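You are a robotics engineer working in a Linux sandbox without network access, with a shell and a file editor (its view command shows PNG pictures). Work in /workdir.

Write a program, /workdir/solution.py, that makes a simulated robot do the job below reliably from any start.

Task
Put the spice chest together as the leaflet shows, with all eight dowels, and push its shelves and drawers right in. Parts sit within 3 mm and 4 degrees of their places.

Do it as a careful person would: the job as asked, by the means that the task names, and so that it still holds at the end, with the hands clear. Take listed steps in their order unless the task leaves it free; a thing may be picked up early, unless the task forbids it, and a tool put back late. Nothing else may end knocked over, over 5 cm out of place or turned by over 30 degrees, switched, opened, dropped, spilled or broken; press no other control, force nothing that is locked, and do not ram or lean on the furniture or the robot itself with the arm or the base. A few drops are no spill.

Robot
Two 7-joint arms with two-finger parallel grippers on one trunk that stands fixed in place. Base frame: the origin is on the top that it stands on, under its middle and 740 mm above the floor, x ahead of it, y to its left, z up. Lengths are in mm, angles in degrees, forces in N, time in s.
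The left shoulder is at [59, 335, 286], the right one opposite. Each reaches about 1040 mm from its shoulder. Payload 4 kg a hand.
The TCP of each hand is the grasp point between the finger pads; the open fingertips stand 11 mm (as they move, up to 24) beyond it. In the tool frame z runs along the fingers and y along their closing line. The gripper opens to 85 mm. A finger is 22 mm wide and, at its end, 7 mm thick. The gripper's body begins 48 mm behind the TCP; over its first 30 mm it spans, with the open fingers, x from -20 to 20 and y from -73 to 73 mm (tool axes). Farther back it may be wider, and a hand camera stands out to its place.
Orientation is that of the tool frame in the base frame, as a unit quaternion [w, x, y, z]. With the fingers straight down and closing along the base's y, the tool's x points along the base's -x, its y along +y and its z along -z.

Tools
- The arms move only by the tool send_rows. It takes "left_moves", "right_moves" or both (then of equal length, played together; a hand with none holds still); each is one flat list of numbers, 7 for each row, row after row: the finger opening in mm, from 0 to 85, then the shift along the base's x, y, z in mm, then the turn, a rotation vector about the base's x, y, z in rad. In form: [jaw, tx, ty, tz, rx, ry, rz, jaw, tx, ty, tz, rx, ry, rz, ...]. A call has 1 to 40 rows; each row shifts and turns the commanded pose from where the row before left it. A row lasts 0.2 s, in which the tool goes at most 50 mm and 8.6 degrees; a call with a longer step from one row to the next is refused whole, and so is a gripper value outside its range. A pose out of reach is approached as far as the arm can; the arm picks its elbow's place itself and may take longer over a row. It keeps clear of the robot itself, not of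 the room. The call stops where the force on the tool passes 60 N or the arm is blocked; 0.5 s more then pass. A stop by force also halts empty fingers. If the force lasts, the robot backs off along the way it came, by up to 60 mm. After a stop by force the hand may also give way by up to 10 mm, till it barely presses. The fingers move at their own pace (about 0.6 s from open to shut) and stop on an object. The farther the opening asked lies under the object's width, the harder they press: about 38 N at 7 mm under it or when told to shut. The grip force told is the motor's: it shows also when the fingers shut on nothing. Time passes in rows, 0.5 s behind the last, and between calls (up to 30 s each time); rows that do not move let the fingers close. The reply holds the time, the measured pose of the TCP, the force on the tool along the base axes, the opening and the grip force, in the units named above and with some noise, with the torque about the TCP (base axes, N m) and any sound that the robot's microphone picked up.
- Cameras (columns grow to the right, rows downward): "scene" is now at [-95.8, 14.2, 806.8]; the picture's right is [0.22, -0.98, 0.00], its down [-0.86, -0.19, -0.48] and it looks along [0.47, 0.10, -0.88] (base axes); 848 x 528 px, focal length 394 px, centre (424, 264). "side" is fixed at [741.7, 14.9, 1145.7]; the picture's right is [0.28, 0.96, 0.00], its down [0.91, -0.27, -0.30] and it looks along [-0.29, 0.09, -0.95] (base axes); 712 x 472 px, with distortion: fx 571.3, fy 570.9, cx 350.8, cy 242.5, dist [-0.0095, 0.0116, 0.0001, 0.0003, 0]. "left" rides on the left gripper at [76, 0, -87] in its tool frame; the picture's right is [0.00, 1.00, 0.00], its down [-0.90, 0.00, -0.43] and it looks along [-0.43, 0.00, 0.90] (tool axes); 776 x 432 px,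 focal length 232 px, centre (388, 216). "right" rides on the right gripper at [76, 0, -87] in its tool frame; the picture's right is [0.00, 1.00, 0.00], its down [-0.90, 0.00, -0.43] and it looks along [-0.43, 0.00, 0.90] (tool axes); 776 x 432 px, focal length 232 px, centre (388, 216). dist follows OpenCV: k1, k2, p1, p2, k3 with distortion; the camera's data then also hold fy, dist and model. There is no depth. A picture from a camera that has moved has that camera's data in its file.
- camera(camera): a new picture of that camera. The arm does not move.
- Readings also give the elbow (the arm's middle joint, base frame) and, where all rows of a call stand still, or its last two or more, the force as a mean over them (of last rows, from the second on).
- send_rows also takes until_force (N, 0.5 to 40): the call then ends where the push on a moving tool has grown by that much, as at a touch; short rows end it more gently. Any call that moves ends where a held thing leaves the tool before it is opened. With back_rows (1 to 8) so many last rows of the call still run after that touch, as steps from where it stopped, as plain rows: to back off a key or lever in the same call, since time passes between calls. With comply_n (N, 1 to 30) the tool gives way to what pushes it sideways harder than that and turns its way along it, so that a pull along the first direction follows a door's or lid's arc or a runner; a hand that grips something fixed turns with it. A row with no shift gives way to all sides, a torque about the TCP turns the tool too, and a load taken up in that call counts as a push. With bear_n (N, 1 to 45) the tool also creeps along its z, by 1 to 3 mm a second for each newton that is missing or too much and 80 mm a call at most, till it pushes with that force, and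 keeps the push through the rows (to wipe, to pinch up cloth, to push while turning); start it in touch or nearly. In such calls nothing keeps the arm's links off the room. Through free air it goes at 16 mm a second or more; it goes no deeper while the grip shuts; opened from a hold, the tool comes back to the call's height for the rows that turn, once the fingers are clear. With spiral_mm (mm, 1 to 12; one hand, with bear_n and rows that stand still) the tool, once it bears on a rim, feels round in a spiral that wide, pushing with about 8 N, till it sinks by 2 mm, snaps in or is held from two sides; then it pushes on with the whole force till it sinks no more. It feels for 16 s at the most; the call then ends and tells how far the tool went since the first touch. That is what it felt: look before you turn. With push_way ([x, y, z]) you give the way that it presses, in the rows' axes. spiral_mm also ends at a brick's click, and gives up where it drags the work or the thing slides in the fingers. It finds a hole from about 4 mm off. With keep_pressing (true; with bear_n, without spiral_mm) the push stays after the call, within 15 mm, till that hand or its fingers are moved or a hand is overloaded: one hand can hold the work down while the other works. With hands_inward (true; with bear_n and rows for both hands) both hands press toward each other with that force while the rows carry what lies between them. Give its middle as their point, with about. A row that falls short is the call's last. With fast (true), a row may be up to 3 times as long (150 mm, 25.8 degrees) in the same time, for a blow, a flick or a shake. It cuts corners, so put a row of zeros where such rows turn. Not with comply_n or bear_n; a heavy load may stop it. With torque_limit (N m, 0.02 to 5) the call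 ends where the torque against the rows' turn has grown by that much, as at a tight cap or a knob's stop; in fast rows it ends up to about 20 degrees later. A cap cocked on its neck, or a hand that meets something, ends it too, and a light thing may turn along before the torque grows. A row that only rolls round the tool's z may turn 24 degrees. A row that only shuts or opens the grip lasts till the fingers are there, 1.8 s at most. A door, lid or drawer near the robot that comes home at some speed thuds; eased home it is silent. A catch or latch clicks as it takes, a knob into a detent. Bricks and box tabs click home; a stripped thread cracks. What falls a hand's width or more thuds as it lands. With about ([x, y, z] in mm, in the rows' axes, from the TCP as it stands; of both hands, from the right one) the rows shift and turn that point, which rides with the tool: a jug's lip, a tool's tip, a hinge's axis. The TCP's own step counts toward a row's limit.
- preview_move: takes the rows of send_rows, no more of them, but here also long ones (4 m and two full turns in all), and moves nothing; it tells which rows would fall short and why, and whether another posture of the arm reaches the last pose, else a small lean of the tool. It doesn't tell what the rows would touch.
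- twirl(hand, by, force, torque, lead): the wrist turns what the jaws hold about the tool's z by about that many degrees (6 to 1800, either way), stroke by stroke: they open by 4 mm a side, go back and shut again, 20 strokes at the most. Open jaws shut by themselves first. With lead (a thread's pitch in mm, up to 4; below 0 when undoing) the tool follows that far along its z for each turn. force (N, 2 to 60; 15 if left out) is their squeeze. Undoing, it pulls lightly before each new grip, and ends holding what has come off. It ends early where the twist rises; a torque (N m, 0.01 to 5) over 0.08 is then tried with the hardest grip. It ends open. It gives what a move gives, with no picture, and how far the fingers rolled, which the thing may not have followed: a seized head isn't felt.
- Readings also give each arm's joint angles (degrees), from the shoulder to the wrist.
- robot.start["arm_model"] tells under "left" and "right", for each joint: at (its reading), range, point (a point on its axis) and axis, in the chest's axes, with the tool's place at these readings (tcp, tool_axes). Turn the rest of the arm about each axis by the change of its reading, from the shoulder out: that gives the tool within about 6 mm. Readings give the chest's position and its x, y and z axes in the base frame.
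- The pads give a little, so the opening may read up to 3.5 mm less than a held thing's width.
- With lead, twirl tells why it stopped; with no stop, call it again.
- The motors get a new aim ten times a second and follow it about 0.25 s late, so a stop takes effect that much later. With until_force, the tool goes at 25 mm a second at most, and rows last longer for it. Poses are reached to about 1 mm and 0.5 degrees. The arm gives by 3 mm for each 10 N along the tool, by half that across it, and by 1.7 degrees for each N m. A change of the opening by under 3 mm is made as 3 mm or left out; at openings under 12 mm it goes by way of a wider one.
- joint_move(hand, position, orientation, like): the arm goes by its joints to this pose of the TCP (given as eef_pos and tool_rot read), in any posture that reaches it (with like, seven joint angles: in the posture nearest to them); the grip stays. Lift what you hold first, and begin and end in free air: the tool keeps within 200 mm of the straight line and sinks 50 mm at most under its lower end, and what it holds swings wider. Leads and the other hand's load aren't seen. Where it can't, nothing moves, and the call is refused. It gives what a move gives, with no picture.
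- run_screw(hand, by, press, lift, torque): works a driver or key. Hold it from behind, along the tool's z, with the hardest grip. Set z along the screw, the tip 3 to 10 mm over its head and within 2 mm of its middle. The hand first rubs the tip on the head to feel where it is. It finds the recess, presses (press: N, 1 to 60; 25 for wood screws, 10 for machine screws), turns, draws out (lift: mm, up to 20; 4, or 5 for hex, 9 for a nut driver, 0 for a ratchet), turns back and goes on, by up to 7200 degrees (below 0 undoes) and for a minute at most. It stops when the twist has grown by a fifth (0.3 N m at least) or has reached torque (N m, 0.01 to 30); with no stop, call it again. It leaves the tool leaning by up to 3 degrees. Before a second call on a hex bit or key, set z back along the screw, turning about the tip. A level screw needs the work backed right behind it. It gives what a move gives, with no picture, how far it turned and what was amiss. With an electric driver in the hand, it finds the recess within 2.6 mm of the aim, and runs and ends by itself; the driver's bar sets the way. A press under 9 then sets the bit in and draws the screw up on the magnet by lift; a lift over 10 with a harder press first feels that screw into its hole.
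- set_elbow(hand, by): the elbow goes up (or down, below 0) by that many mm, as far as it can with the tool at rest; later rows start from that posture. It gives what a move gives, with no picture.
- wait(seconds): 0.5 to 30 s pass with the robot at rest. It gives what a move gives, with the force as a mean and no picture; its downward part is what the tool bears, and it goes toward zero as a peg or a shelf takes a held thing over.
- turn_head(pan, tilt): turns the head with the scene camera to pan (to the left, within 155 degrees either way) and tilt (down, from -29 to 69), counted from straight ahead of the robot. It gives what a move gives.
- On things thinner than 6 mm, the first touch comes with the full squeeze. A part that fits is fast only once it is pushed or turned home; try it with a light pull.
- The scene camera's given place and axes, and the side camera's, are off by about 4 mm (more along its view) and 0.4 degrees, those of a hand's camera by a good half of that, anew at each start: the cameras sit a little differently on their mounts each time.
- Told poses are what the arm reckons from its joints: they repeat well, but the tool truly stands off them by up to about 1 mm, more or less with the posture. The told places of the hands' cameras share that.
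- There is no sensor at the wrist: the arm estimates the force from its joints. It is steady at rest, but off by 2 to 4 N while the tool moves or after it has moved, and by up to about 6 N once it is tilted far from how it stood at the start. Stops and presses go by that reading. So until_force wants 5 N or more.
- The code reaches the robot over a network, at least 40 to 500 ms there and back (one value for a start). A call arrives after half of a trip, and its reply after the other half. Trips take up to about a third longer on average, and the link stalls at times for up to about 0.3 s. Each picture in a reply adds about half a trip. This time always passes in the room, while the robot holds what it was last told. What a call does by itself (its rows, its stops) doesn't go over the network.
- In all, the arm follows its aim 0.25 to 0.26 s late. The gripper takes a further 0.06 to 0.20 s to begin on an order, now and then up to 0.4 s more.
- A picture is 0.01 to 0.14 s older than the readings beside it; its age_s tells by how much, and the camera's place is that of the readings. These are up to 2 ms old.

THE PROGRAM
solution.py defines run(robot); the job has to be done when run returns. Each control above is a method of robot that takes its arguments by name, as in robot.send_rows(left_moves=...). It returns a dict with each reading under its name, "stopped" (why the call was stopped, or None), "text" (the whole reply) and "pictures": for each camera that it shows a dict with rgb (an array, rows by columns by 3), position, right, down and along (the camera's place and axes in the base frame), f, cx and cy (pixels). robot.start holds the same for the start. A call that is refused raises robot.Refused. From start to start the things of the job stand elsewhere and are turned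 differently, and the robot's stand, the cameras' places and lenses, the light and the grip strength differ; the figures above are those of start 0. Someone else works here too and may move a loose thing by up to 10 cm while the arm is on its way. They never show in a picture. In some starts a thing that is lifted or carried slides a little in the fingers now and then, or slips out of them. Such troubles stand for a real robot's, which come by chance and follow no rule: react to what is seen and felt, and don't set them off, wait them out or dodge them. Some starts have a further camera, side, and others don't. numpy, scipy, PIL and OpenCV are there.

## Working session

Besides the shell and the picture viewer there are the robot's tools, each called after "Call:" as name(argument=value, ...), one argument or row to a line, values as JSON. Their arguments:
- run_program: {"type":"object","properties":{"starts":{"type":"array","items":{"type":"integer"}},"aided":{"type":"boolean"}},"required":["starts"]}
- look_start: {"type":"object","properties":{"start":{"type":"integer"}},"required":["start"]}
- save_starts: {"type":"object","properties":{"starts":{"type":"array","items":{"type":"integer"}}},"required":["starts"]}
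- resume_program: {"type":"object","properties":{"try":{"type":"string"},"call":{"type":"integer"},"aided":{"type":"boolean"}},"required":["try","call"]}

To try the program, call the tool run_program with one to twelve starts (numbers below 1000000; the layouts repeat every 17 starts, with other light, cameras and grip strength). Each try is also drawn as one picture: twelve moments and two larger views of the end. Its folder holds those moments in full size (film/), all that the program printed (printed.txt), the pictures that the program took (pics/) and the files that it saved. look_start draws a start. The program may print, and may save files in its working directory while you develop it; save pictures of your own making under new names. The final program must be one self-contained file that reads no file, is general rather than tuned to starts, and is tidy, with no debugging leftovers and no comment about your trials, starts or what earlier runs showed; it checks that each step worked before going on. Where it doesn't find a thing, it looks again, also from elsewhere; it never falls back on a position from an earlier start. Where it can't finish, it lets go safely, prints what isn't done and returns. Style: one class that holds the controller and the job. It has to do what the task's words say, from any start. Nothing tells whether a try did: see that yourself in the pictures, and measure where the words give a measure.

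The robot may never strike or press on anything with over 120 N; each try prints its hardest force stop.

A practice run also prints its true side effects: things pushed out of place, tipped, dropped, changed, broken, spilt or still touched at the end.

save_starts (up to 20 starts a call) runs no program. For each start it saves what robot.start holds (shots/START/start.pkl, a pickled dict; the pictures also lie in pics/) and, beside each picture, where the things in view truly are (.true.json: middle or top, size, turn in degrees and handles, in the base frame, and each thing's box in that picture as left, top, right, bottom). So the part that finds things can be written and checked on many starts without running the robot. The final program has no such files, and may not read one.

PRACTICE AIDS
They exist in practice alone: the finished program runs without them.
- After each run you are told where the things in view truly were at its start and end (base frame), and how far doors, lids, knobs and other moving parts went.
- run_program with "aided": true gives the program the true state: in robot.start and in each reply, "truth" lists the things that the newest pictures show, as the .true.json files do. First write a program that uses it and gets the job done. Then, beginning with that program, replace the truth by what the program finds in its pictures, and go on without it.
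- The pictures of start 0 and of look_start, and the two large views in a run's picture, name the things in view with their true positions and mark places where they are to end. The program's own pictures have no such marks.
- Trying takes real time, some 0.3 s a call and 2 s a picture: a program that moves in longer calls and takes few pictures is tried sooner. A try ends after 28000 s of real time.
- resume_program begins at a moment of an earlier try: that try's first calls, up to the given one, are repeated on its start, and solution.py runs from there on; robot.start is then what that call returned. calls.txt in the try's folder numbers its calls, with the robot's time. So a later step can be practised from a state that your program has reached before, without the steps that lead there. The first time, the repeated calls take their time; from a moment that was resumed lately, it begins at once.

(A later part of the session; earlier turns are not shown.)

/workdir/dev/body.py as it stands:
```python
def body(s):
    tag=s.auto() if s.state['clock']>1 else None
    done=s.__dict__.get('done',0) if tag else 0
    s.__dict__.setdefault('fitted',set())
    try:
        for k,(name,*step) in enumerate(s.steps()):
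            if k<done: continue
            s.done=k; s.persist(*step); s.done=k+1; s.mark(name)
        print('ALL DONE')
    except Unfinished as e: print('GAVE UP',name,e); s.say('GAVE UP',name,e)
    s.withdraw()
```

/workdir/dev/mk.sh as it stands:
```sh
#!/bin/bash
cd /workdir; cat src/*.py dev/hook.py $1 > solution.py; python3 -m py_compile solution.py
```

```bash
cd /workdir && cat src/40_find.py src/45_site.py
```

```text
    # ------------------------------------------------------------------ finding things

    def cluster(self, names):
        """These things' poses in a level frame under their middle, and that frame."""
        frame = shift(*np.mean([pose[:2, 3] for pose, _ in self.solids(names)], 0))
        return {name: inverse(frame) @ self.where[name] for name in names}, frame

    def grounded(self, name):
        """The same for a thing and all that moves with it, with the lowest of them put flat on the table."""
        members, frame = self.cluster(self.riders(name))
        lowest = min(corners[:, 2].min() for corners in self.corners(members))
        return {each: shift(z=-lowest) @ place for each, place in members.items()}, frame

    def sight(self, name, views, still=0.0):
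        """Finds a standing thing, and all that moves with it, near where it was; tells how well it is borne out.

        What is known of its place is kept if it seems to have moved by less than still.
        """
        members, frame = self.grounded(name)
        pose, quality, count = self.match(members, frame, views, (5, 5, 1, 0, 0, 3), SHOVES)
        self.say('   sight', name, views[0]['source'], '%.2f %d' % (quality, count), change(frame, pose)[[0, 1, 2, 5]])
        if count < (40 if quality < 0.9 else 25):
            return 0.0
        if quality >= LIKELY and self.apart(frame, pose) >= still:
            self.put(name, pose @ members[name])
        return quality

    @staticmethod
    def apart(first, second):
        """By about how much the corners of a part differ between two poses."""
        return np.linalg.norm(change(first, second) * (1, 1, 1, 1.5, 1.5, 1.5))

    def refine(self, name, views, leeway, steps=np.zeros((1, 6))):
        """Fits one part by itself, in its own axes, as it may sit a little differently among the others."""
        pose, quality, count = self.match({name: shift()}, self.where[name], views, leeway, steps, 0.85)
        self.say('   refine', name, '%.2f %d' % (quality, count), change(shift(), inverse(self.where[name]) @ pose))
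        if quality >= LIKELY:
            self.where[name] = pose
        return quality

    def track(self, hand):
        """Finds the chest in new pictures from a hand and from the head, and makes the two agree; returns them."""
        own, head = self.snap(hand), self.snap('scene')
        if self.sight('plinth', [own]) < SURE:
            seen = self.sight('plinth', [head], 1.5)
            if self.sight('plinth', [own]) < LIKELY:
                if seen < LIKELY:
                    self.astray.add('plinth')
                    raise Unfinished('the chest is not where it was')
                return [own, head]
        self.register(head, self.riders('plinth'), (2, 2, 2, 0.1, 0.1, 0.1))
        return [own, head]

    def register(self, view, names, leeway):
        """Corrects the head camera's seat so that its picture shows these things where they are known to be."""
        before = self.mount['scene']
        members = {name: self.where[name] for name in names}
        _, quality, count = self.fit(members, shift(), [view], np.zeros(6), (5, 3, 2, 2), leeway)
        self.say('   register %.2f %d' % (quality, count), self.mount['scene'] - before)
        if quality < LIKELY or count < 60:
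            self.mount['scene'] = before

    def look_over(self):
        """Pictures of the whole table from both hands."""
        views = []
        for hand, stations in (('left', ((-45, 280, 0), (-50, 520, 10), (-20, 520, 10), (10, 520, 10))),
                               ('right', ((-15, 320, 0), (-10, 520, 10), (25, 520, 10), (60, 520, 10), (55, 280, 0)))):
            for station in () if self.held[hand] else stations:
                self.travel(hand, self.perch(hand, *station))
                views.append(self.snap(hand))
        return views

    def hover(self, point):
        """Pictures of a place from above, two from a free hand and one from the head."""
        views = [self.snap('scene')]
        for yaws in (range(0, 180, 30), range(180, 360, 30)):
            options = []
            for hand in (hand for hand in HANDS if not self.held[hand]):
                stations = lattice(yaws, (260, 330, 400), (25, -80))
                cost, postures = self.rate(hand, [[self.above((*point[:2], 0), *each)] for each in stations], 85)
                cost += stations[:, 1] / 25 - stations[:, 2] / 40
                options.append((cost.min(), hand, postures[cost.argmin()]))
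            cost, hand, posture = min(options, key=lambda option: option[0])
            if np.isfinite(cost):
                self.travel(hand, posture)
                self.grip(hand, 85)
                views.insert(0, self.snap(hand))
        return views

    def candidates(self, members, views, *area):
        """Poses that explain the pictures for things that stand together, each with its merit."""
        fits = [(score, *self.fit(members, pose, views)) for pose, score in self.search(members, views, *area)]
        self.say('   seek', list(members)[:1], np.round([fit[0] + fit[2] for fit in fits], 2))
        return [(score + quality, pose) for score, pose, quality, count in fits if count >= 12]

    def seek(self, members, views, *area):
        """The best of these where nothing else stands."""
        others = self.chart([np.concatenate(self.corners([name])) for name in self.where if name not in members])
        return max((each for each in self.candidates(members, views, *area) if others(each[1][:3, 3]) > 0),
                   key=lambda each: each[0], default=(0.0, None))

    def survey(self):
        """Looks over the table and finds everything."""
        for hand in HANDS:
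            self.glide(hand, shift(z=max(380 - self.tool(hand)[2, 3], 0)) @ self.aim[hand], jaw=85)
        self.where, self.group = dict(FIXED), {}
        views = self.look_over()
        for group, members in GROUPS.items():
            merit, pose = self.seek(members, views)
            if merit < 0.9:
                merit, pose = self.seek(members, [*views, self.snap('scene')])
            if merit < 0.9:
                raise Unfinished(f'the {group} was not found')
            for name, place in members.items():
                self.where[name], self.group[name] = pose @ place, group
        self.table = np.concatenate(self.footprints(self.group))
        middle = np.mean([self.where[group][:3, 3] for group in GROUPS], 0)
        x, y, z = (middle - self.robot.start['pictures']['scene']['position']).tolist()
        self.call('turn_head', pan=math.degrees(math.atan2(y, x)), tilt=math.degrees(math.atan2(-z, math.hypot(x, y))))
        self.register(self.snap('scene'), self.group, (4, 4, 6, 0.4, 0.4, 0.4))

    def review(self):
        """Notes what a picture from the head shows to have been moved on the table."""
        groups = [group for group in GROUPS
                  if self.group.get(group) == group and not self.holder(group) and group not in self.astray]
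        views = [self.snap('scene')] if groups else []
        for group in groups:
            members, frame = self.grounded(group)
            _, quality, count = self.fit(members, frame, views, (5, 5, 0, 0, 0, 3), (3, 2))
            if count >= 60 and quality < (0.55 if group == 'stand' else 0.75) and all(self.pattern(members)):
                merit, pose = self.seek(members, views, frame[:2, 3], (125, 125))
                self.say('   review', group, '%.2f %d' % (quality, count), 'merit %.2f' % merit)
                if (merit >= 1 and self.apart(frame, pose) > 15
                        and self.fit(members, pose, views, spans=(2,))[1] > max(quality + 0.15, 0.8)):
                    self.say('   MOVED', group, change(frame, pose))
                    self.astray.add(group)

    def fallen(self, name, views, *area):
        """Looks for a dowel that lies on the table or on something low; returns the merit and its pose."""
        found = [(0.0, None)]
        for level in LEVELS:
            lying = shift(z=level) @ LYING
            found += [(merit, pose @ lying) for merit, pose in self.candidates({name: lying}, views, *area)
                      if abs(self.gap(np.array([[*carry(pose @ lying, (0, 0, 17.5)), 4]]), [name])) < 2]
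        return max(found, key=lambda each: each[0])

    def back_in(self, name, views):
        """Tells whether a part has fallen back into the rack or the block that it came from, and notes it."""
        holder, seat = self.origin[name]
        self.sight(holder, views)
        self.where[name] = self.where[holder] @ seat
        if self.kind(name) == 'dowel':
            found = (self.refine(name, views, (3, 3, 1, 2, 2, 2)) >= SURE
                     and self.tone(views[0], carry(self.where[name], [(0, 0, 35)]))[0] > -0.1)
        else:
            found = self.refine(name, views, (3, 3, 1, 2, 2, 2), SHOVES[SHOVES[:, 5] == 0]) >= SURE
        if found:
            self.group[name] = holder
        return found

    def find_again(self, name):
        """Finds a thing that has been moved or has slipped out of the fingers."""
        last = self.where[name][:3, 3]
        if name not in GROUPS:
            self.where[name] = self.where[self.origin[name][0]] @ self.origin[name][1]
        elif self.group[name] == name:
            self.put(name, shift(*last[:2]) @ turn('z', heading(self.where[name])))
        for area in ((last[:2], (170, 170)), ()):
            views = self.hover(last) if area else [*self.look_over(), self.snap('scene')]
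            if self.sight(name, views) >= SURE if name in GROUPS else self.back_in(name, views):
                return
            if name in GROUPS:
                members = self.grounded(name)[0]
                merit, pose = self.seek(members, views, *area)
                if merit >= 1:
                    return self.put(name, pose @ members[name])
            elif self.kind(name) == 'dowel':
                merit, pose = self.fallen(name, views, *area)
                if merit >= 1.2:
                    return self.put(name, pose)
        raise Unfinished(f'the {name} cannot be found where a hand could take it')

    @staticmethod
    def above(point, yaw, height, lead=25):
        """The tool's pose, fingers down, that has the camera so high over a point and lead mm past it."""
        return shift(*point) @ turn('z', yaw) @ DOWN @ shift(lead - CAMERA[0], 0, -CAMERA[2] - height)

    def calibrate(self, hand):
        """Finds how the hand's camera sits, from pictures of one thing taken with the wrist turned about."""
        plans = []
        for name in ('plinth', 'top', 'block', *DRAWERS):
            point = carry(self.where[name], (0, 0, 25))
            x, y, _ = point - self.arms[hand]['shoulder']
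            stations = []
            for roll, height, aside in ((90, 290, 0), (90, 180, 0), (180, 200, 70), (180, 200, -70), (270, 180, 0), (270, 290, 0)):
                poses = [self.above(point, np.degrees(np.arctan2(y, x)) + roll, height + rise, 10) @ shift(y=aside)
                         for rise in (0, 40, 80, 120)]
                cost, postures = self.rate(hand, [[pose] for pose in poses], 85)
                if np.isfinite(cost).any():
                    stations.append(postures[np.argmin(cost + 3 * np.arange(4))])
            plans.append((name, stations))
            if len(stations) == 6:
                break
        name, stations = max(plans, key=lambda plan: len(plan[1]))
        views = []
        for posture in stations:
            self.travel(hand, posture)
            views.append(self.snap(hand))
        members, frame = self.grounded(name)
        seen = [self.match(members, frame, [view], (9, 9, 0, 0, 0, 5), SHOVES, LIKELY)[0] for view in views]
        frame = changed(frame, np.mean([change(frame, pose) for pose in seen], 0))
        pose, quality, _ = self.fit(members, frame, views, (9, 9, 0, 0, 0, 5), (9, 5, 3, 2, 2),
                                    mount=(1.5, 1.5, 2.5, 0.2, 0.2, 0.2))
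        self.say('cal', hand, name, len(views), '%.2f' % quality, self.mount[hand])
        if quality < (0.85 if name == 'plinth' else SURE):
            self.mount[hand] = np.zeros(6)
            self.astray.add(name)
            raise Unfinished(f'the {hand} camera does not show the {name} as it should')
        self.put(name, pose @ members[name])

    # ------------------------------------------------------------------ room on the table

    def footprints(self, names, above=0):
        """The corners of these things' boxes, where they stand higher than that, and of the arms' feet."""
        feet = [arm['shoulder'] + lattice((-48, 48), (-48, 48), (0,)) for arm in self.arms.values()]
        return [each for each in self.corners(names) if each[:, 2].max() > above] + feet

    @staticmethod
    def chart(footprints):
        """A function that tells how far points lie outside these footprints, seen from above."""
        def cells(points):
            return np.clip(((points[..., :2] + (600, 1200)) / 2).round().astype(np.int32), 0, (999, 1199))

        image = np.zeros((1000, 1200), np.uint8)
        for points in footprints:
            cv2.fillConvexPoly(image, cv2.convexHull(cells(points)[:, ::-1].copy()), 1)
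        distance = 2 * (cv2.distanceTransform(1 - image, cv2.DIST_L2, 5) - cv2.distanceTransform(image, cv2.DIST_L2, 5))
        return lambda points: distance[tuple(np.moveaxis(cells(points), -1, 0))]

    @staticmethod
    def rim(x0, x1, y0, y1):
        xs, ys = (np.linspace(low, high, int((high - low) / 12) + 2) for low, high in ((x0, x1), (y0, y1)))
        return np.r_[lattice(xs, (y0, y1), (0,)), lattice((x0, x1), ys, (0,))]

    @staticmethod
    def spread(poses, points):
        return points @ poses[:, :3, :3].transpose(0, 2, 1) + poses[:, None, :3, 3]

    def slides(self):
        """Poses that the plinth can be slid to on the table, what that costs, and the pose before each."""
        others = [name for name in self.where if name not in self.riders('plinth')]
        free, tall = self.chart(self.footprints(others)), self.chart(self.footprints(others, 70))
        offsets = np.arange(-300, 301, 10)
        shape = (48, len(offsets), len(offsets))
        poses = np.repeat([self.where['plinth'] @ turn('z', 7.5 * k) for k in range(48)], len(offsets) ** 2, 0)
        poses[:, :2, 3] += np.tile(lattice(offsets, offsets), (48, 1))
        origin = len(offsets) ** 2 // 2
        near = np.flatnonzero((self.chart([self.table])(poses[:, :3, 3]) < -40) & (free(poses[:, :3, 3]) > 60)
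                              | (np.arange(len(poses)) == origin))
        rim = self.spread(poses[near], self.rim(*BOXES['plinth'][0][:4]))
        room, weight = free(rim).min(1), np.full(len(poses), np.inf)
        weight[near] = (1 + np.maximum(20 - room, 0) / 5 + np.maximum(4 - room, 0) * 10
                        + np.maximum(45 - tall(rim).min(1), 0) / 12)
        weight[near[(room < -4) & (near != origin)]] = np.inf
        index, links = np.arange(len(poses)).reshape(shape), []
        for step in lattice((-1, 0, 1), (-1, 0, 1), (-1, 0, 1)).astype(int)[14:]:
            ends = np.array([index, np.roll(index, step, (0, 1, 2))]).reshape(2, -1)
            ends = ends[:, np.isfinite(weight[ends]).all(0)]
            ends = ends[:, np.abs(poses[ends[0], :2, 3] - poses[ends[1], :2, 3]).max(1) < 15]
            links.append(np.r_[ends, [weight[ends].mean(0) * np.linalg.norm(step)]])
        first, second, length = np.concatenate(links, 1)
        graph = sparse.coo_matrix((length, (first.astype(int), second.astype(int))), (len(poses),) * 2)
        return poses, *sparse.csgraph.dijkstra(graph, False, origin, return_predecessors=True)

    def site_cost(self, chest):
        """How hard it would be to put the shelves and the drawers into a chest that stands there."""
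        now = self.where
        self.where = {name: pose for name, pose in now.items() if name not in self.riders('plinth')}
        self.where.update({name: chest @ PLACES[name] for name in ('side left', 'side right', 'back')}, plinth=chest)
        cost = 0
        for name in ('shelf 0', 'shelf 1'):
            if np.isfinite(cost):
                cost += self.choose(name, self.path(name))[0] / 2
                self.where[name] = chest @ PLACES[name]
        if np.isfinite(cost):
            cost += self.choose_push('shelf 0', 66)[0] / 3
            self.where = {name: pose for name, pose in self.where.items() if self.kind(name) != 'dowel'}
            self.where['top'] = chest @ PLACES['top']
            for name in DRAWERS[::2]:
                places = [self.placings(hand, name, self.path(name), HANDLING['drawer']['grips']).min()
                          for hand in HANDS]
                cost += (min(places) + min(max(places), 15) / 2 + self.choose_push(name, 66)[0]) / 3
        self.where = now
        return cost

    def find_site(self):
        """The way to slide the plinth to where the shelves and drawers can go in from its front."""
        poses, effort, before = self.slides()
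        gone = [*self.riders('plinth'), 'side left', 'side right', 'back']
        stay = [name for name in self.where if name not in gone]
        free, high = (self.chart(self.footprints(stay, height)) for height in (0, 24))
        lasting = self.chart(self.footprints([name for name in stay if self.kind(name) != 'dowel'], 24))
        sites = np.flatnonzero(np.isfinite(effort))
        sites = sites[self.chart([self.table])(self.spread(poses[sites], HOLES['plinth'])).max(1) < -8]
        room = np.minimum(free(self.spread(poses[sites], self.rim(-86, 86, -65, 65))).min(1),
                          lasting(self.spread(poses[sites], self.rim(-76, 76, -205, -65))).min(1))
        sites, room = sites[room > 5], room[room > 5]
        outlay = effort[sites] / 25 + np.maximum(25 - room, 0) / 6
        grips, promise = HANDLING['shelf']['grips'], []
        for hand in HANDS:
            shoulder = self.arms[hand]['shoulder']
            reach = np.linalg.norm(poses[sites, :2, 3] - shoulder[:2], axis=1)
            picks = np.max([self.picks(hand, name, grips, self.where[name], gone)[0] for name in ('shelf 0', 'shelf 1')], 0)
            for grip, pick in zip(grips, picks):
                lane = np.array([carry(pose @ grip, lattice((0,), (0,), np.linspace(-WRIST, -90, 6)))
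                                 for pose in self.path('shelf 0', shift())])
                gap = high(self.spread(poses[sites], lane.reshape(-1, 3))).min(1)
                span = np.linalg.norm(self.spread(poses[sites], lane[:, 0]) - shoulder, axis=2)
                cost = (outlay + pick + np.maximum(55 - gap, 0) / 4 + np.maximum(span.max(1) - 640, 0) / 25
                        + np.maximum(np.abs(reach - 460) - 90, 0) / 25)
                cost[(gap < 25) | (span.min(1) < 300) | (span.max(1) > 715) | (reach > 640) | (reach < 280)] = np.inf
                promise.append(cost)
        promise, options = np.min(promise, 0), []
        while np.isfinite(promise).any() and len(options) < 80 and sum(np.isfinite(cost) for cost, _ in options) < 10:
            k = promise.argmin()
            options.append((outlay[k] + self.site_cost(poses[sites[k]]), sites[k]))
            apart = np.linalg.norm(poses[sites] - poses[sites[k]], axis=1)
            promise += 4 * (np.hypot(apart[:, 3], 120 * apart[:, 0]) < 45)
            promise[np.hypot(apart[:, 3], 120 * apart[:, 0]) < 20] = np.inf
        cost, site = min(options, default=(np.inf, None))
        self.say('sites', np.round([cost for cost, _ in options]))
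        if not np.isfinite(cost):
            raise Unfinished('there is no room to slide the shelves in')
        way = [site]
        while before[way[0]] >= 0:
            way.insert(0, before[way[0]])
        return list(poses[way])

    def drag(self, way):
        """Slides the plinth by a pair of its dowels along as much of a way as one grip allows."""
        steps = np.array([change(first, second) for first, second in itertools.pairwise(way)])
        steps = np.array([np.convolve(column, (0.25, 0.5, 0.25)) for column in steps.T]).T
        way = list(itertools.accumulate(steps, changed, initial=way[0]))
        grips, options = HANDLING['plinth']['grips'], []
        for hand, share in itertools.product(HANDS, (1, 0.65, 0.35)):
            part = way[:max(round(share * len(way)), 2)]
            cost, postures = self.rate(hand, [self.approach(way[0] @ grip) + [pose @ grip for pose in part]
                                              for grip in grips], 85, self.riders('plinth'))
            options.append((cost.min() + 30 * (1 - share), hand, grips[cost.argmin()], postures[cost.argmin()], part))
        cost, hand, grip, posture, part = min(options, key=lambda option: option[0])
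        self.say('drag', hand, 'cost %.1f' % cost, len(part), len(way), change(way[0], way[-1]))
        if not np.isfinite(cost):
            raise Unfinished('neither hand can slide the plinth')
        self.travel(hand, posture)
        self.track(hand)
        if self.apart(way[0], self.where['plinth']) > 12:
            raise Unfinished('the plinth has been moved')
        _, before, grasp = self.approach(self.where['plinth'] @ grip)
        self.glide(hand, before, grasp, jaw=85, step=20)
        if abs(self.grip(hand, 0) - HANDLING['plinth']['width']) < 3:
            self.held[hand] = 'plinth', grip
            self.go(hand, *[pose @ grip for pose in part[1:]], step=6, pause=1)
            self.say('   dragged', change(self.aim[hand], self.tool(hand)), self.force(hand), self.state[hand + '_opening'])
        self.held[hand] = None
        self.grip(hand, 85)
        self.glide(hand, self.aim[hand] @ shift(z=-40), self.approach(self.aim[hand])[0])
        self.track(hand)

    def position(self):
        """Slides the plinth to where the shelves and the drawers can go in."""
        way = self.find_site()
        for _ in range(4):
            gaps = [self.apart(pose, self.where['plinth']) for pose in way]
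            if gaps[-1] < 7:
                return
            self.drag([self.where['plinth'], *way[min(np.argmin(gaps) + 1, len(way) - 1):]])
        raise Unfinished('the plinth does not slide to a free place')

    def placings(self, hand, name, path, grips):
        """For each grip on a part, the cost of taking it along a path."""
        routes = [[pose @ alike @ grip for pose in path] for grip in grips for alike in HANDLING[self.kind(name)]['alike']]
        cost = self.rate(hand, routes, self.width(name, grips[0]) + 10, [name], self.rest(hand))[0]
        return cost.reshape(len(grips), -1).min(1)

    def spots(self, name, path, grips):
        """Free poses on the table from which a hand can take a part along a path, the best first, with their costs."""
        apron = carry(self.where['plinth'], lattice((-110, 110), (-230, 0), (0,)))
        free = self.chart(self.footprints([each for each in self.where if each != name]) + [apron])
        stance, wanted = (LYING, 80) if self.kind(name) == 'dowel' else (shift(), 35)
        spots = np.array([shift(x, y) @ turn('z', yaw) @ stance for x, y, yaw in
                          lattice(range(100, 800, 25), range(-700, 701, 25), range(0, 360, 30))])
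        points = self.spread(spots, self.load(name, shift())[:, :3])
        room = free(points).min(1)
        keep = (room > 8) & (self.chart([self.table])(points).max(1) < 10)
        spots, cramp, options = spots[keep], np.maximum(wanted - room[keep], 0) / 5, []
        reach = {hand: np.linalg.norm(spots[:, :2, 3] - arm['shoulder'][:2], axis=1) for hand, arm in self.arms.items()}
        for hand in HANDS:
            places = self.placings(hand, name, path, grips)
            usable = np.argsort(places)[:min(np.isfinite(places).sum(), 4)]
            promise = (cramp + np.maximum(np.abs(reach[hand] - 450) - 100, 0) / 20
                       + np.maximum(np.maximum(*reach.values()) - 600, 0) / 40)
            for _ in range(min(25, len(spots)) if len(usable) else 0):
                k = promise.argmin()
                picks = self.picks(hand, name, [grips[each] for each in usable], spots[k])[0]
                options.append(((picks + places[usable]).min() + cramp[k], spots[k]))
                apart = np.linalg.norm(spots - spots[k], axis=1)
                promise += 10 * (np.hypot(apart[:, 3], 80 * apart[:, :3].max(1)) < 60)
        return sorted((option for option in options if np.isfinite(option[0])), key=lambda option: option[0])

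    def fetch(self, name, path, grips):
        """Moves a part to a spot from which a hand can take it along a path; tells whether it found one."""
        interim = grips + HANDLING[self.kind(name)].get('interim', [])
        plans = []
        for cost, spot in self.spots(name, path, grips):
            plans.append((cost + self.choose(name, [shift(z=50) @ spot, spot], interim)[0], spot))
            if sum(np.isfinite(plan[0]) for plan in plans) == 4:
                break
        cost, spot = min(plans, key=lambda plan: plan[0], default=(np.inf, None))
        if not np.isfinite(cost):
            return False
        self.say('fetch', name, '%.1f' % cost, spot[:2, 3], heading(spot))
        hand = self.take(name, [shift(z=50) @ spot, spot], interim)
        self.bring(hand, [shift(z=50) @ spot, spot])
        self.check_grip(hand, [self.snap(hand)])
        self.glide(hand, shift(z=12) @ spot @ self.held[hand][1], step=15)
        self.go(hand, shift(z=-0.5) @ spot @ self.held[hand][1], step=6, until_force=10)
        self.release(hand, name)
        self.where[name] = spot
        return True
```

```bash
cd /workdir && cat src/50_handle.py src/60_job.py
```

```text
    # ------------------------------------------------------------------ taking and holding

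    def approach(self, grasp):
        return [grasp @ shift(-40, 0, -65), grasp @ shift(z=-38), grasp]

    def width(self, name, grip):
        """The width that the fingers close on; a dowel may also be taken by its ends."""
        return 35 if self.kind(name) == 'dowel' and abs(grip[2, 1]) > 0.9 else HANDLING[self.kind(name)]['width']

    def picks(self, hand, name, grips, pose, skip=()):
        """For each grip, the cost of taking a part from that pose, the like grip to use and the first posture."""
        handling, best = HANDLING[self.kind(name)], []
        for width, batch in itertools.groupby(grips, lambda grip: self.width(name, grip)):
            alike = np.array([each @ grip for grip in batch for each in handling['alike']])
            routes = [[*self.approach(grasp), shift(z=handling['lift']) @ grasp] for grasp in pose @ alike]
            cost, postures = self.rate(hand, routes, width + handling['play'], [name, *skip])
            for rows in np.arange(len(alike)).reshape(-1, len(handling['alike'])):
                k = rows[cost[rows].argmin()]
                best.append((cost[k] + 15 * (1 - np.abs(alike[rows[0], :3, 2]).max()), alike[k], postures[k]))
        return [np.array(column) for column in zip(*best)]

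    def choose(self, name, path, grips=None):
        """The cost, hand, grip and first posture that best take a part from where it is along a path."""
        handling = HANDLING[self.kind(name)]
        options = [(np.inf, None, None, None)]
        for hand in HANDS:
            for cost, grip, posture in zip(*self.picks(hand, name, grips or handling['grips'], self.where[name])):
                if cost < min(option[0] for option in options):
                    place, _ = self.rate(hand, [[pose @ alike @ grip for pose in path] for alike in handling['alike']],
                                         self.width(name, grip) + 10, [name], posture)
                    options.append((cost + place.min(), hand, grip, posture))
        return min(options, key=lambda option: option[0])

    def holder(self, name):
        return next((hand for hand, held in self.held.items() if held and held[0] == name), None)

    def sort_out(self, name, view):
        """Makes sure by its front's colour that a drawer is the one that it is taken for."""
        front, inside = (self.tone(view, carry(self.where[name], lattice(range(-45, 46, 9), (y,), (z,))))
                         for y, z in ((-48, 43), (10, 5)))
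        seen = max(DRAWERS, key=lambda each: unit(np.array(HUES[each])) @ (front - inside)[1:])
        self.say('   hue', name, seen, front - inside, front)
        if seen != name and self.group[seen] == seen:
            self.where[name], self.where[seen] = self.where[seen], self.where[name]
            raise Unfinished(f'the {seen} was taken for the {name}')

    def locate(self, name, hand, reach):
        """Finds a part in a new picture from the hand over it; it has to lie within reach of where it was."""
        planned, views = self.where[name], [self.snap(hand)]
        if self.group[name] != name or name in GROUPS:
            found = self.sight(name, views) >= LIKELY
            self.refine(name, views, (1, 1, 1, 0.5, 0.5, 0.5))
        else:
            found = self.refine(name, views, (0.3, 3, 3, 8, 0.5, 0), ROLLS) >= SURE
        if not found:
            self.astray.add(self.group[name])
            raise Unfinished(f'the {name} is not where it was')
        if self.apart(planned, self.where[name]) > reach:
            raise Unfinished(f'the {name} has been moved')
        return views[0]

    def take(self, name, path, grips=None):
        """Picks a part up so that it can follow the path; returns the hand."""
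        if self.holder(name):
            return self.holder(name)
        cost, hand, grip, posture = self.choose(name, path, grips)
        if not np.isfinite(cost):
            raise Unfinished(f'neither hand can take the {name} to its place')
        handling, width = HANDLING[self.kind(name)], self.width(name, grip)
        self.say('take', name, hand, 'cost %.1f' % cost, width)
        self.travel(hand, posture)
        view = self.locate(name, hand, 12)
        if name in DRAWERS:
            self.sort_out(name, view)
        self.go(hand, self.approach(self.where[name] @ grip)[1], jaw=width + handling['play'], until_force=12)
        self.locate(name, hand, 6)
        _, before, grasp = self.approach(self.where[name] @ grip)
        if self.go(hand, before, grasp, until_force=12) or self.apart(self.tool(hand), grasp) < 3:
            self.settle(hand, grasp, 0.6, 2)
            self.grip(hand, 0)
        if name in GROUPS or self.group[name] != name:
            holder = 'foot' if name in GROUPS else self.group[name]
            self.origin[name] = holder, inverse(self.where[holder]) @ self.where[name]
        group, self.group[name] = self.group[name], name
        if abs(self.state[hand + '_opening'] - width) > 2:
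            self.astray |= {group, name}
            self.grip(hand, width + handling['play'])
            self.glide(hand, before)
            raise Unfinished(f'the {name} is not between the fingers')
        off = inverse(grasp) @ self.tool(hand)
        self.held[hand] = name, grip @ shift(off[0, 3], 0, off[2, 3])
        self.glide(hand, shift(z=handling['lift']) @ self.aim[hand], step=15)
        return hand

    def check_grip(self, hand, views):
        """Measures how the held part sits in the fingers."""
        name, grip = self.held[hand]
        leeway, steps = (3, 0.4, 3, 0.6, 3, 0.6), SLIPS
        if self.kind(name) == 'dowel':
            if abs(grip[2, 2]) < 0.9:
                return
            views = [dict(views[0], clear=np.ones_like(views[0]['clear']))]
            leeway, steps = (0, 0, 3, 0, 0, 0), SLIPS[~SLIPS[:, [0, 4]].any(1)]
        pads = self.tool(hand) @ shift(z=12)
        members = {name: inverse(pads) @ self.where[name]}
        pose, quality, count = self.match(members, pads, views, leeway, steps, 0.9)
        self.say('   grip q %.2f %d' % (quality, count), change(shift(), inverse(pads) @ pose))
        if quality >= LIKELY:
            self.where[name] = pose @ members[name]
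            self.held[hand] = name, inverse(self.where[name]) @ self.tool(hand)

    def bring(self, hand, path):
        """Carries the held part to the start of a path, in whichever of its like poses suits the arm."""
        name, grip = self.held[hand]
        grips = [alike @ grip for alike in HANDLING[self.kind(name)]['alike']]
        cost, postures = self.rate(hand, [[pose @ each for pose in path] for each in grips],
                                   self.width(name, grip) + 10, self.riders(name))
        if not np.isfinite(cost).any():
            raise Unfinished(f'the {hand} hand cannot bring the {name} to its place')
        self.held[hand] = name, grips[cost.argmin()]
        self.travel(hand, postures[cost.argmin()])

    def release(self, hand, group, back=45):
        """Lets go of the held part, which from now on moves with that group."""
        name, grip = self.held[hand]
        self.held[hand] = None
        self.group[name] = group
        self.grip(hand, self.width(name, grip) + 12)
        self.glide(hand, self.aim[hand] @ shift(z=-back), step=25)

    def put_back(self, hand):
        """Sets the held part down where it was taken from."""
        name = self.held[hand][0]
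        holder, seat = self.origin[name]
        path = [shift(z=z) @ self.where[holder] @ seat for z in (HANDLING[self.kind(name)]['lift'], 0)]
        self.bring(hand, path)
        self.settle(hand, path[0] @ self.held[hand][1])
        self.go(hand, path[1] @ self.held[hand][1], step=10, until_force=10)
        self.release(hand, name if name in GROUPS else holder)

    # ------------------------------------------------------------------ fitting parts

    def lead_in(self, name, offset):
        """A sliding part's pose in the chest when its leading edge is at that offset from its opening."""
        sliding = SLIDING[self.kind(name)]
        lift = shift(z=1.2 * (self.kind(name) == 'drawer'))
        return lift @ PLACES[name] @ sliding['lead'] @ shift(z=-sliding['way']) @ offset @ inverse(sliding['lead'])

    def path(self, name, chest=None):
        """The poses that a part passes on its last way in."""
        kind = self.kind(name)
        if kind in SLIDING:
            poses = [self.lead_in(name, shift(z=depth)) for depth in (-16, 10, SLIDING[kind]['held'])]
        elif kind == 'top':
            poses = [shift(0, y, z) @ PLACES[name] for y, z in ((-115, 40), (0, 25), (0, 0))]
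        else:
            poses = [shift(z=z) @ PLACES[name] for z in (45, 24, 0)]
        return [(self.where['plinth'] if chest is None else chest) @ pose for pose in poses]

    def offset(self, name):
        """How far a part is from its place, along and about the chest's axes."""
        return change(shift(), inverse(self.where['plinth'] @ PLACES[name]) @ self.where[name])

    def align(self, hand, place):
        """Looks at the held part and the chest, and brings the part to a pose in the chest; returns the trim."""
        self.check_grip(hand, self.track(hand))
        return self.settle(hand, self.where['plinth'] @ place @ self.held[hand][1])

    def slide_in(self, hand):
        """Feeds the held part into its opening, corner by corner, and slides it on."""
        name = self.held[hand][0]
        sliding = SLIDING[self.kind(name)]
        half, wall = sliding['half'], sliding['wall']
        lead = self.where[name] @ sliding['lead']
        first = np.sign(lead[:3, 0] @ (carry(self.tool(hand), CAMERA) - lead[:3, 3])) or 1

        def place(x, depth, lean, y=0.0, twist=0.0):
            return self.lead_in(name, shift(first * x, y, depth) @ turn('z', twist) @ turn('y', -first * lean)
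                                @ shift(-first * half))

        for attempt in range(4):
            self.align(hand, place(wall - 2.5, -6, 4))
            trim = self.align(hand, place(wall - 2.5, -3, 4))
            waves = (0.9 + 0.5 * attempt) * np.sin(np.arange(25) * np.pi / 3)
            poses = [place(wall - 2.5, depth, 4, y) for depth, y in zip(np.linspace(-1.5, 4, 25), waves)]
            poses += [place(wall - 1, 4.5, 3.5), place(wall + 0.5, 4.5, 3)]
            poses += [place(wall + 0.5, 4.5, lean, 0, np.degrees(y / (2 * half)))
                      for lean, y in zip(np.linspace(2.6, 0, 25), waves)]
            poses += [place(half, depth, 0) for depth in (6, 8, 10, 12)]
            trim = trim @ self.where['plinth']
            self.go(hand, *[trim @ pose @ self.held[hand][1] for pose in poses])
            self.check_grip(hand, self.track(hand))
            off = inverse(self.where['plinth'] @ place(half, 0, 0) @ sliding['lead']) @ self.where[name] @ sliding['lead']
            corners = carry(off, [(-half, 0, 0), (half, 0, 0)])
            self.say('   corners', corners.ravel(), 'lag', change(self.aim[hand], self.tool(hand)), self.force(hand))
            if corners[:, 2].min() > 7:
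                break
            self.glide(hand, shift(*-20 * lead[:3, 2]) @ self.aim[hand], step=10)
        else:
            raise Unfinished(f'the {name} does not go into its opening')
        direction = (self.where['plinth'] @ place(half, 0, 0) @ sliding['lead'])[:3, 2]
        rest = sliding['held'] - corners[:, 2].mean()
        start = self.aim[hand]
        self.go(hand, shift(*direction * rest) @ start, step=12)
        self.say('   slid', change(self.aim[hand], self.tool(hand)), self.force(hand))

    def pushes(self, name):
        """Poses of the shut fingers against a part's front, in its frame."""
        poses = []
        for pitch, yaw, roll in lattice((22, 35, 48), (0, 30, -30, 55, -55), (0, 90, -90)):
            pose = turn('z', yaw) @ turn('x', -90 - pitch) @ turn('z', roll - 90)
            ends = carry(pose, lattice((-11, 11), (-7, 7), (tip(0),)))
            touch = ends[ends[:, 1] > ends[:, 1].max() - 0.5].mean(0)
            spot = (0, -54, 4) if self.kind(name) == 'shelf' else (28 if yaw >= 0 else -28, -54, 24)
            poses.append(shift(*(spot - touch)) @ pose)
        return poses

    def choose_push(self, name, out):
        """The cost, hand, pose on the part and first posture that best push it in from so far out."""
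        pushes, options = self.pushes(name), []
        home = self.where['plinth'] @ PLACES[name]
        for hand in HANDS:
            cost, postures = self.rate(hand, [[home @ shift(y=-y) @ push for y in (out + 25, out / 2, 0)]
                                              for push in pushes], 0, [name])
            cost += [4 * (1 - push[1, 2]) for push in pushes]
            options.append((cost.min(), hand, pushes[cost.argmin()], postures[cost.argmin()]))
        return min(options, key=lambda option: option[0])

    def push_home(self, name):
        """Pushes a shelf or a drawer right in with the shut fingers."""
        home = self.where['plinth'] @ PLACES[name]
        cost, hand, push, posture = self.choose_push(name, -(inverse(home) @ self.where[name])[1, 3])
        self.say('push', name, hand, 'cost %.1f' % cost, push[:3, 2], push[:3, 0])
        if not np.isfinite(cost):
            raise Unfinished(f'neither hand can push the {name} in')
        self.travel(hand, posture)
        self.grip(hand, 0)
        out = self.protrusion(name, self.track(hand))
        for beyond in (2, 3, 4.5, 6):
            home = self.where['plinth'] @ PLACES[name]
            self.go(hand, home @ shift(y=-out - 6) @ push, step=20)
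            self.go(hand, *[home @ shift(y=y) @ push for y in (-8, -3, beyond)], step=8, pause=1)
            self.say('   pushed', change(self.aim[hand], self.tool(hand)), self.force(hand))
            reached, self.where[name] = self.tool(hand), home
            self.glide(hand, home @ shift(y=-45) @ push)
            seen = self.protrusion(name, self.track(hand))
            felt = (push - inverse(self.where['plinth'] @ PLACES[name]) @ reached)[1, 3]
            self.say('   out seen %.1f felt %.1f' % (seen, felt))
            if felt < 1.5 and seen < SLIDING[self.kind(name)]['doubt']:
                return
            out = max(seen, felt)
        raise Unfinished(f'the {name} does not go right in')

    def protrusion(self, name, views):
        """How far the pictures show a shelf or a drawer standing out of the chest."""
        self.refine(name, views, (1, 4, 0.5, 1, 0.5, 1), lattice((0,), range(-20, 21, 2), *[(0,)] * 4))
        return -self.offset(name)[1]

    def set_down(self, hand, pins):
        """Presses the held side or top down onto dowels that stand out so far."""
        name = self.held[hand][0]
        self.align(hand, shift(z=pins + 12) @ PLACES[name])
        for x, y in ((0, 0), (0, 1.5), (0, -1.5), (1.5, 0), (-1.5, 0)):
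            hover = shift(x, y, pins + 4) @ PLACES[name]
            trim = self.align(hand, hover)
            start = self.where['plinth'] @ hover @ self.held[hand][1]
            self.press(hand, start, SINK, 3, pins + 8, 19, trim)
            self.check_grip(hand, self.track(hand))
            self.say('   seat', self.offset(name))
            if self.offset(name)[2] < pins - 6 and np.abs(self.offset(name)[3:]).max() < 3:
                return
            self.glide(hand, shift(z=3) @ start)
        raise Unfinished(f'the {name} does not go onto its dowels')

    def press_down(self, name, place, spot):
        """Presses on a spot of a part with the shut fingers until it is at its place in the chest."""
        def touch(yaw):
            return shift(*carry(self.where['plinth'] @ place, spot)) @ turn('z', yaw) @ DOWN @ shift(z=-tip(0))

        out = (self.where[name] - self.where['plinth'] @ place)[2, 3]
        hand = min(HANDS, key=lambda hand: np.linalg.norm((self.tool(hand) - touch(0))[:3, 3]))
        yaw = heading(self.tool(hand)) + 180
        if self.apart(self.tool(hand), shift(z=out + 25) @ touch(yaw)) > 15:
            yaws, options = np.arange(0, 360, 30), []
            for hand in HANDS:
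                cost, postures = self.rate(hand, [[shift(z=z) @ touch(yaw) for z in (out + 25, 0)] for yaw in yaws], 0, [name])
                options.append((cost.min(), hand, yaws[cost.argmin()], postures[cost.argmin()]))
            cost, hand, yaw, posture = min(options, key=lambda option: option[0])
            if not np.isfinite(cost):
                raise Unfinished(f'neither hand can press on the {name}')
            self.travel(hand, posture)
            self.track(hand)
        self.grip(hand, 0)
        for limit in (38, 46, 52):
            start = shift(z=out + 5) @ touch(yaw)
            out += 5 - self.press(hand, start, SINK, 3, out + 11, limit, self.settle(hand, start, 1, 2))
            self.say('   stands out', out)
            if out < 1.2:
                break
        self.where[name] = self.where['plinth'] @ shift(z=max(out, 0)) @ place
        self.glide(hand, shift(z=out + 25) @ touch(yaw))
        if out < -4:
            self.group[name] = name
            self.astray.add(name)
            raise Unfinished(f'the {name} is missing from its place')
        if out > 2:
            raise Unfinished(f'the {name} does not go right down')

    def plug(self, hand, host, hole):
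        """Starts the held dowel in a hole of a part of the chest, and lets go of it."""
        name = self.held[hand][0]
        for aside in (0, 2, -2):
            views = self.track(hand)
            self.check_grip(hand, views)
            if host != 'plinth':
                self.refine(host, views[:1], (0.3, 0.5, 0.3, 0.2, 0.5, 0.3))
            mouth = self.where[host] @ shift(*hole)
            spot = mouth[:3, 3] - 3 * SINK + aside * np.cross(SINK, self.tool(hand)[:3, 1])
            start = shift(*spot) @ turn('z', heading(self.where[name])) @ self.held[hand][1]
            self.press(hand, start, SINK, 4, 10, 16, self.settle(hand, start))
            self.check_grip(hand, [self.snap(hand)])
            depth = (mouth - self.where[name])[2, 3]
            self.say('   depth', depth)
            if depth > 2.5:
                self.where[name] = mouth @ shift(z=-depth)
                return self.release(hand, 'plinth', 32)
            self.glide(hand, shift(z=25) @ start)
        raise Unfinished(f'the {name} does not go into its hole')
```

```bash
cd /workdir && cat src/70_run.py; sed -n 115,130p src/10_arm.py
```

```text
    # ------------------------------------------------------------------ the job

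    def either_end(self, name, path, grips):
        """Tells whether a hand can take a lying dowel along a path, with one end or the other first."""
        for _ in range(2):
            if np.isfinite(self.choose(name, path, grips)[0]):
                return True
            self.where[name] = self.where[name] @ shift(z=35) @ turn('y', 180)
        return False

    def take_dowel(self, path):
        """Takes a dowel, one that has fallen over as soon as a hand can get at it; returns the hand."""
        spare = [name for name in self.group if self.kind(name) == 'dowel' and self.group[name] != 'plinth']
        grips = HANDLING['dowel']['lying']
        for name in (name for name in spare if self.group[name] == name):
            if self.holder(name) or self.either_end(name, path, grips) or self.fetch(name, path, grips):
                return self.take(name, path, grips)
        standing, outside = [name for name in spare if self.group[name] != name], self.chart([self.table])
        if not standing:
            raise Unfinished('no dowel is left that a hand can get at')
        return self.take(max(standing, key=lambda name: outside(self.where[name][:3, 3])), path)

    def peg(self, host, hole):
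        """Sets a dowel into a hole and presses it home."""
        mouth = self.where[host] @ shift(*hole)
        name = next((name for name in self.riders('plinth') if self.kind(name) == 'dowel'
                     and np.linalg.norm((self.where[name] - mouth)[:3, 3]) < 30), None)
        if not name:
            path = [mouth @ shift(z=z) for z in (35, 3, -10)]
            hand = self.take_dowel(path)
            name = self.held[hand][0]
            self.bring(hand, path)
            self.plug(hand, host, hole)
        home = self.where[host] @ shift(*hole) @ shift(z=-DEPTHS[self.kind(host)])
        self.press_down(name, inverse(self.where['plinth']) @ home, (0, 0, 35))

    def mount_part(self, name):
        """Takes a side, the back, a shelf, the top or a drawer to its place."""
        kind = self.kind(name)
        if self.group[name] != 'plinth':
            if kind in ('top', 'drawer') and not self.holder(name) and self.choose(name, self.path(name))[0] > 20:
                self.fetch(name, self.path(name), HANDLING[kind]['grips'])
            hand = self.take(name, self.path(name))
            self.bring(hand, self.path(name))
            self.mark(name + ' brought')
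            if kind in SLIDING:
                self.slide_in(hand)
            else:
                self.set_down(hand, 35 - DEPTHS['plinth' if kind == 'side' else 'side'])
                for dowel in self.riders('plinth'):
                    if self.kind(dowel) == 'dowel' and (kind == 'top' or np.linalg.norm(
                            (self.where[dowel] - self.where[name])[:2, 3]) < 50):
                        del self.where[dowel], self.group[dowel]
            self.release(hand, 'plinth')
            if kind == 'back':
                self.refine(name, self.track(hand), (0.5, 0.5, 4, 0, 0.5, 0), lattice((0,), (0,), range(0, 41, 2), *[(0,)] * 3))
        if kind in ('shelf', 'drawer'):
            self.push_home(name)
        else:
            self.say('   offset', self.offset(name))
            if self.offset(name)[2] > 1.5 or kind == 'top':
                self.press_down(name, PLACES[name], {'side': (0, -5, 148), 'back': (0, 0, 147), 'top': (0, 22, 54)}[kind])
        self.where[name] = self.where['plinth'] @ PLACES[name]
        self.fitted.add(name)
        self.show(kind, 'plinth')

    def mount_drawer(self):
        """Puts in the drawer that is easiest to get at."""
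        rest = [name for name in DRAWERS if name not in self.fitted]
        begun = [name for name in rest if self.holder(name) or self.group[name] == 'plinth']
        self.mount_part(min(begun or rest, key=lambda name: self.choose(name, self.path(name))[0]))

    def steps(self):
        """The job in the leaflet's order: for each step what it is called, its method and its arguments."""
        def dowels(host):
            return [(f'dowel {k} of the {host}', self.peg, host, hole)
                    for k, hole in enumerate(HOLES[self.kind(host)], 1)]

        def parts(*names):
            return [(f'the {name}', self.mount_part, name) for name in names]

        return [('finding the parts', self.survey),
                *[(f'checking the {hand} camera', self.calibrate, hand) for hand in HANDS],
                *dowels('plinth'), ('making room before the plinth', self.position),
                *parts('side left', 'side right', 'back', 'shelf 0', 'shelf 1'),
                *dowels('side left'), *dowels('side right'), *parts('top'),
                *[(f'the {count} drawer', self.mount_drawer) for count in ('first', 'second', 'third')]]

    def persist(self, step, *arguments, tries=8):
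        """Does a step; after a mishap it finds out how things stand and tries again."""
        for left in range(tries - 1, -1, -1):
            try:
                self.review()
                for name in sorted(self.astray, key=lambda name: (name not in GROUPS, name)):
                    self.find_again(name)
                    self.astray.remove(name)
                return step(*arguments)
            except (Unfinished, self.robot.Refused) as mishap:
                self.say('MISHAP', mishap)
                self.mark(f'mishap {self.n}')
                self.aim = {hand: self.tool(hand) for hand in HANDS}
                if not left:
                    raise Unfinished(str(mishap)) from mishap

    def withdraw(self):
        """Puts down what is still held and takes both hands clear."""
        for hand in filter(self.held.get, HANDS):
            try:
                self.put_back(hand)
            except (Unfinished, self.robot.Refused):
                if self.held[hand]:
                    self.go(hand, shift(z=-self.tool(hand)[2, 3]) @ self.aim[hand], step=10, until_force=8)
                    self.held[hand] = None
                    self.grip(hand, 50)
        for hand in HANDS:
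            try:
                self.travel(hand, self.rest(hand))
            except (Unfinished, self.robot.Refused):
                self.go(hand, self.tool(hand) @ shift(z=-60), step=15, until_force=10)

    def run(self):
        steps = self.steps()
        try:
            while steps:
                self.persist(*steps[0][1:])
                steps.pop(0)
            print('The spice chest is put together.')
        except Unfinished as mishap:
            print(f'Stopped: {mishap}. Not done: {", ".join(step[0] for step in steps)}.')
        self.withdraw()


def run(robot):
    SpiceChest(robot).run()
        finger += [(x, y, z, 8) for x in (-12, 12) for y, z in np.linspace(root, (13.2, -77.5), 5)[:3]]
        body = [(0, -15, -66, 22), (0, 15, -66, 22), (0, 0, -110, 38), (0, 0, -135, 40)]
        body += [(0, 0, z, 46) for z in range(-170, -311, -35)]
        body += [(52, y, -165, 26) for y in (-22, 0, 22)] + [(48, 0, -112, 22), (81, 0, -99, 27)]
        return np.array(finger + [(x, -y, z, r) for x, y, z, r in finger] + body, float)

    def balls(self, hand, postures, extra):
        """The arm's links, followed by balls that ride on the tool, for many postures."""
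        poses, points, _ = self.chain(hand, postures)
        links = []
        for start, end, count, radius in ((1, 3, 9, 54), (3, 5, 8, 48)):
            share = np.linspace(0.3 if start == 1 else 0.1, 1, count)[:, None]
            centres = points[:, None, start] * (1 - share) + points[:, None, end] * share
            links.append(np.concatenate([centres, np.full((len(postures), count, 1), radius)], 2))
        riding = extra[:, :3] @ poses[:, :3, :3].transpose(0, 2, 1) + poses[:, None, :3, 3]
        radii = np.broadcast_to(extra[:, 3:], (len(postures), len(extra), 1))
```

```bash
cd /workdir && dev/mk.sh dev/body.py && echo built
```

```text
built
```

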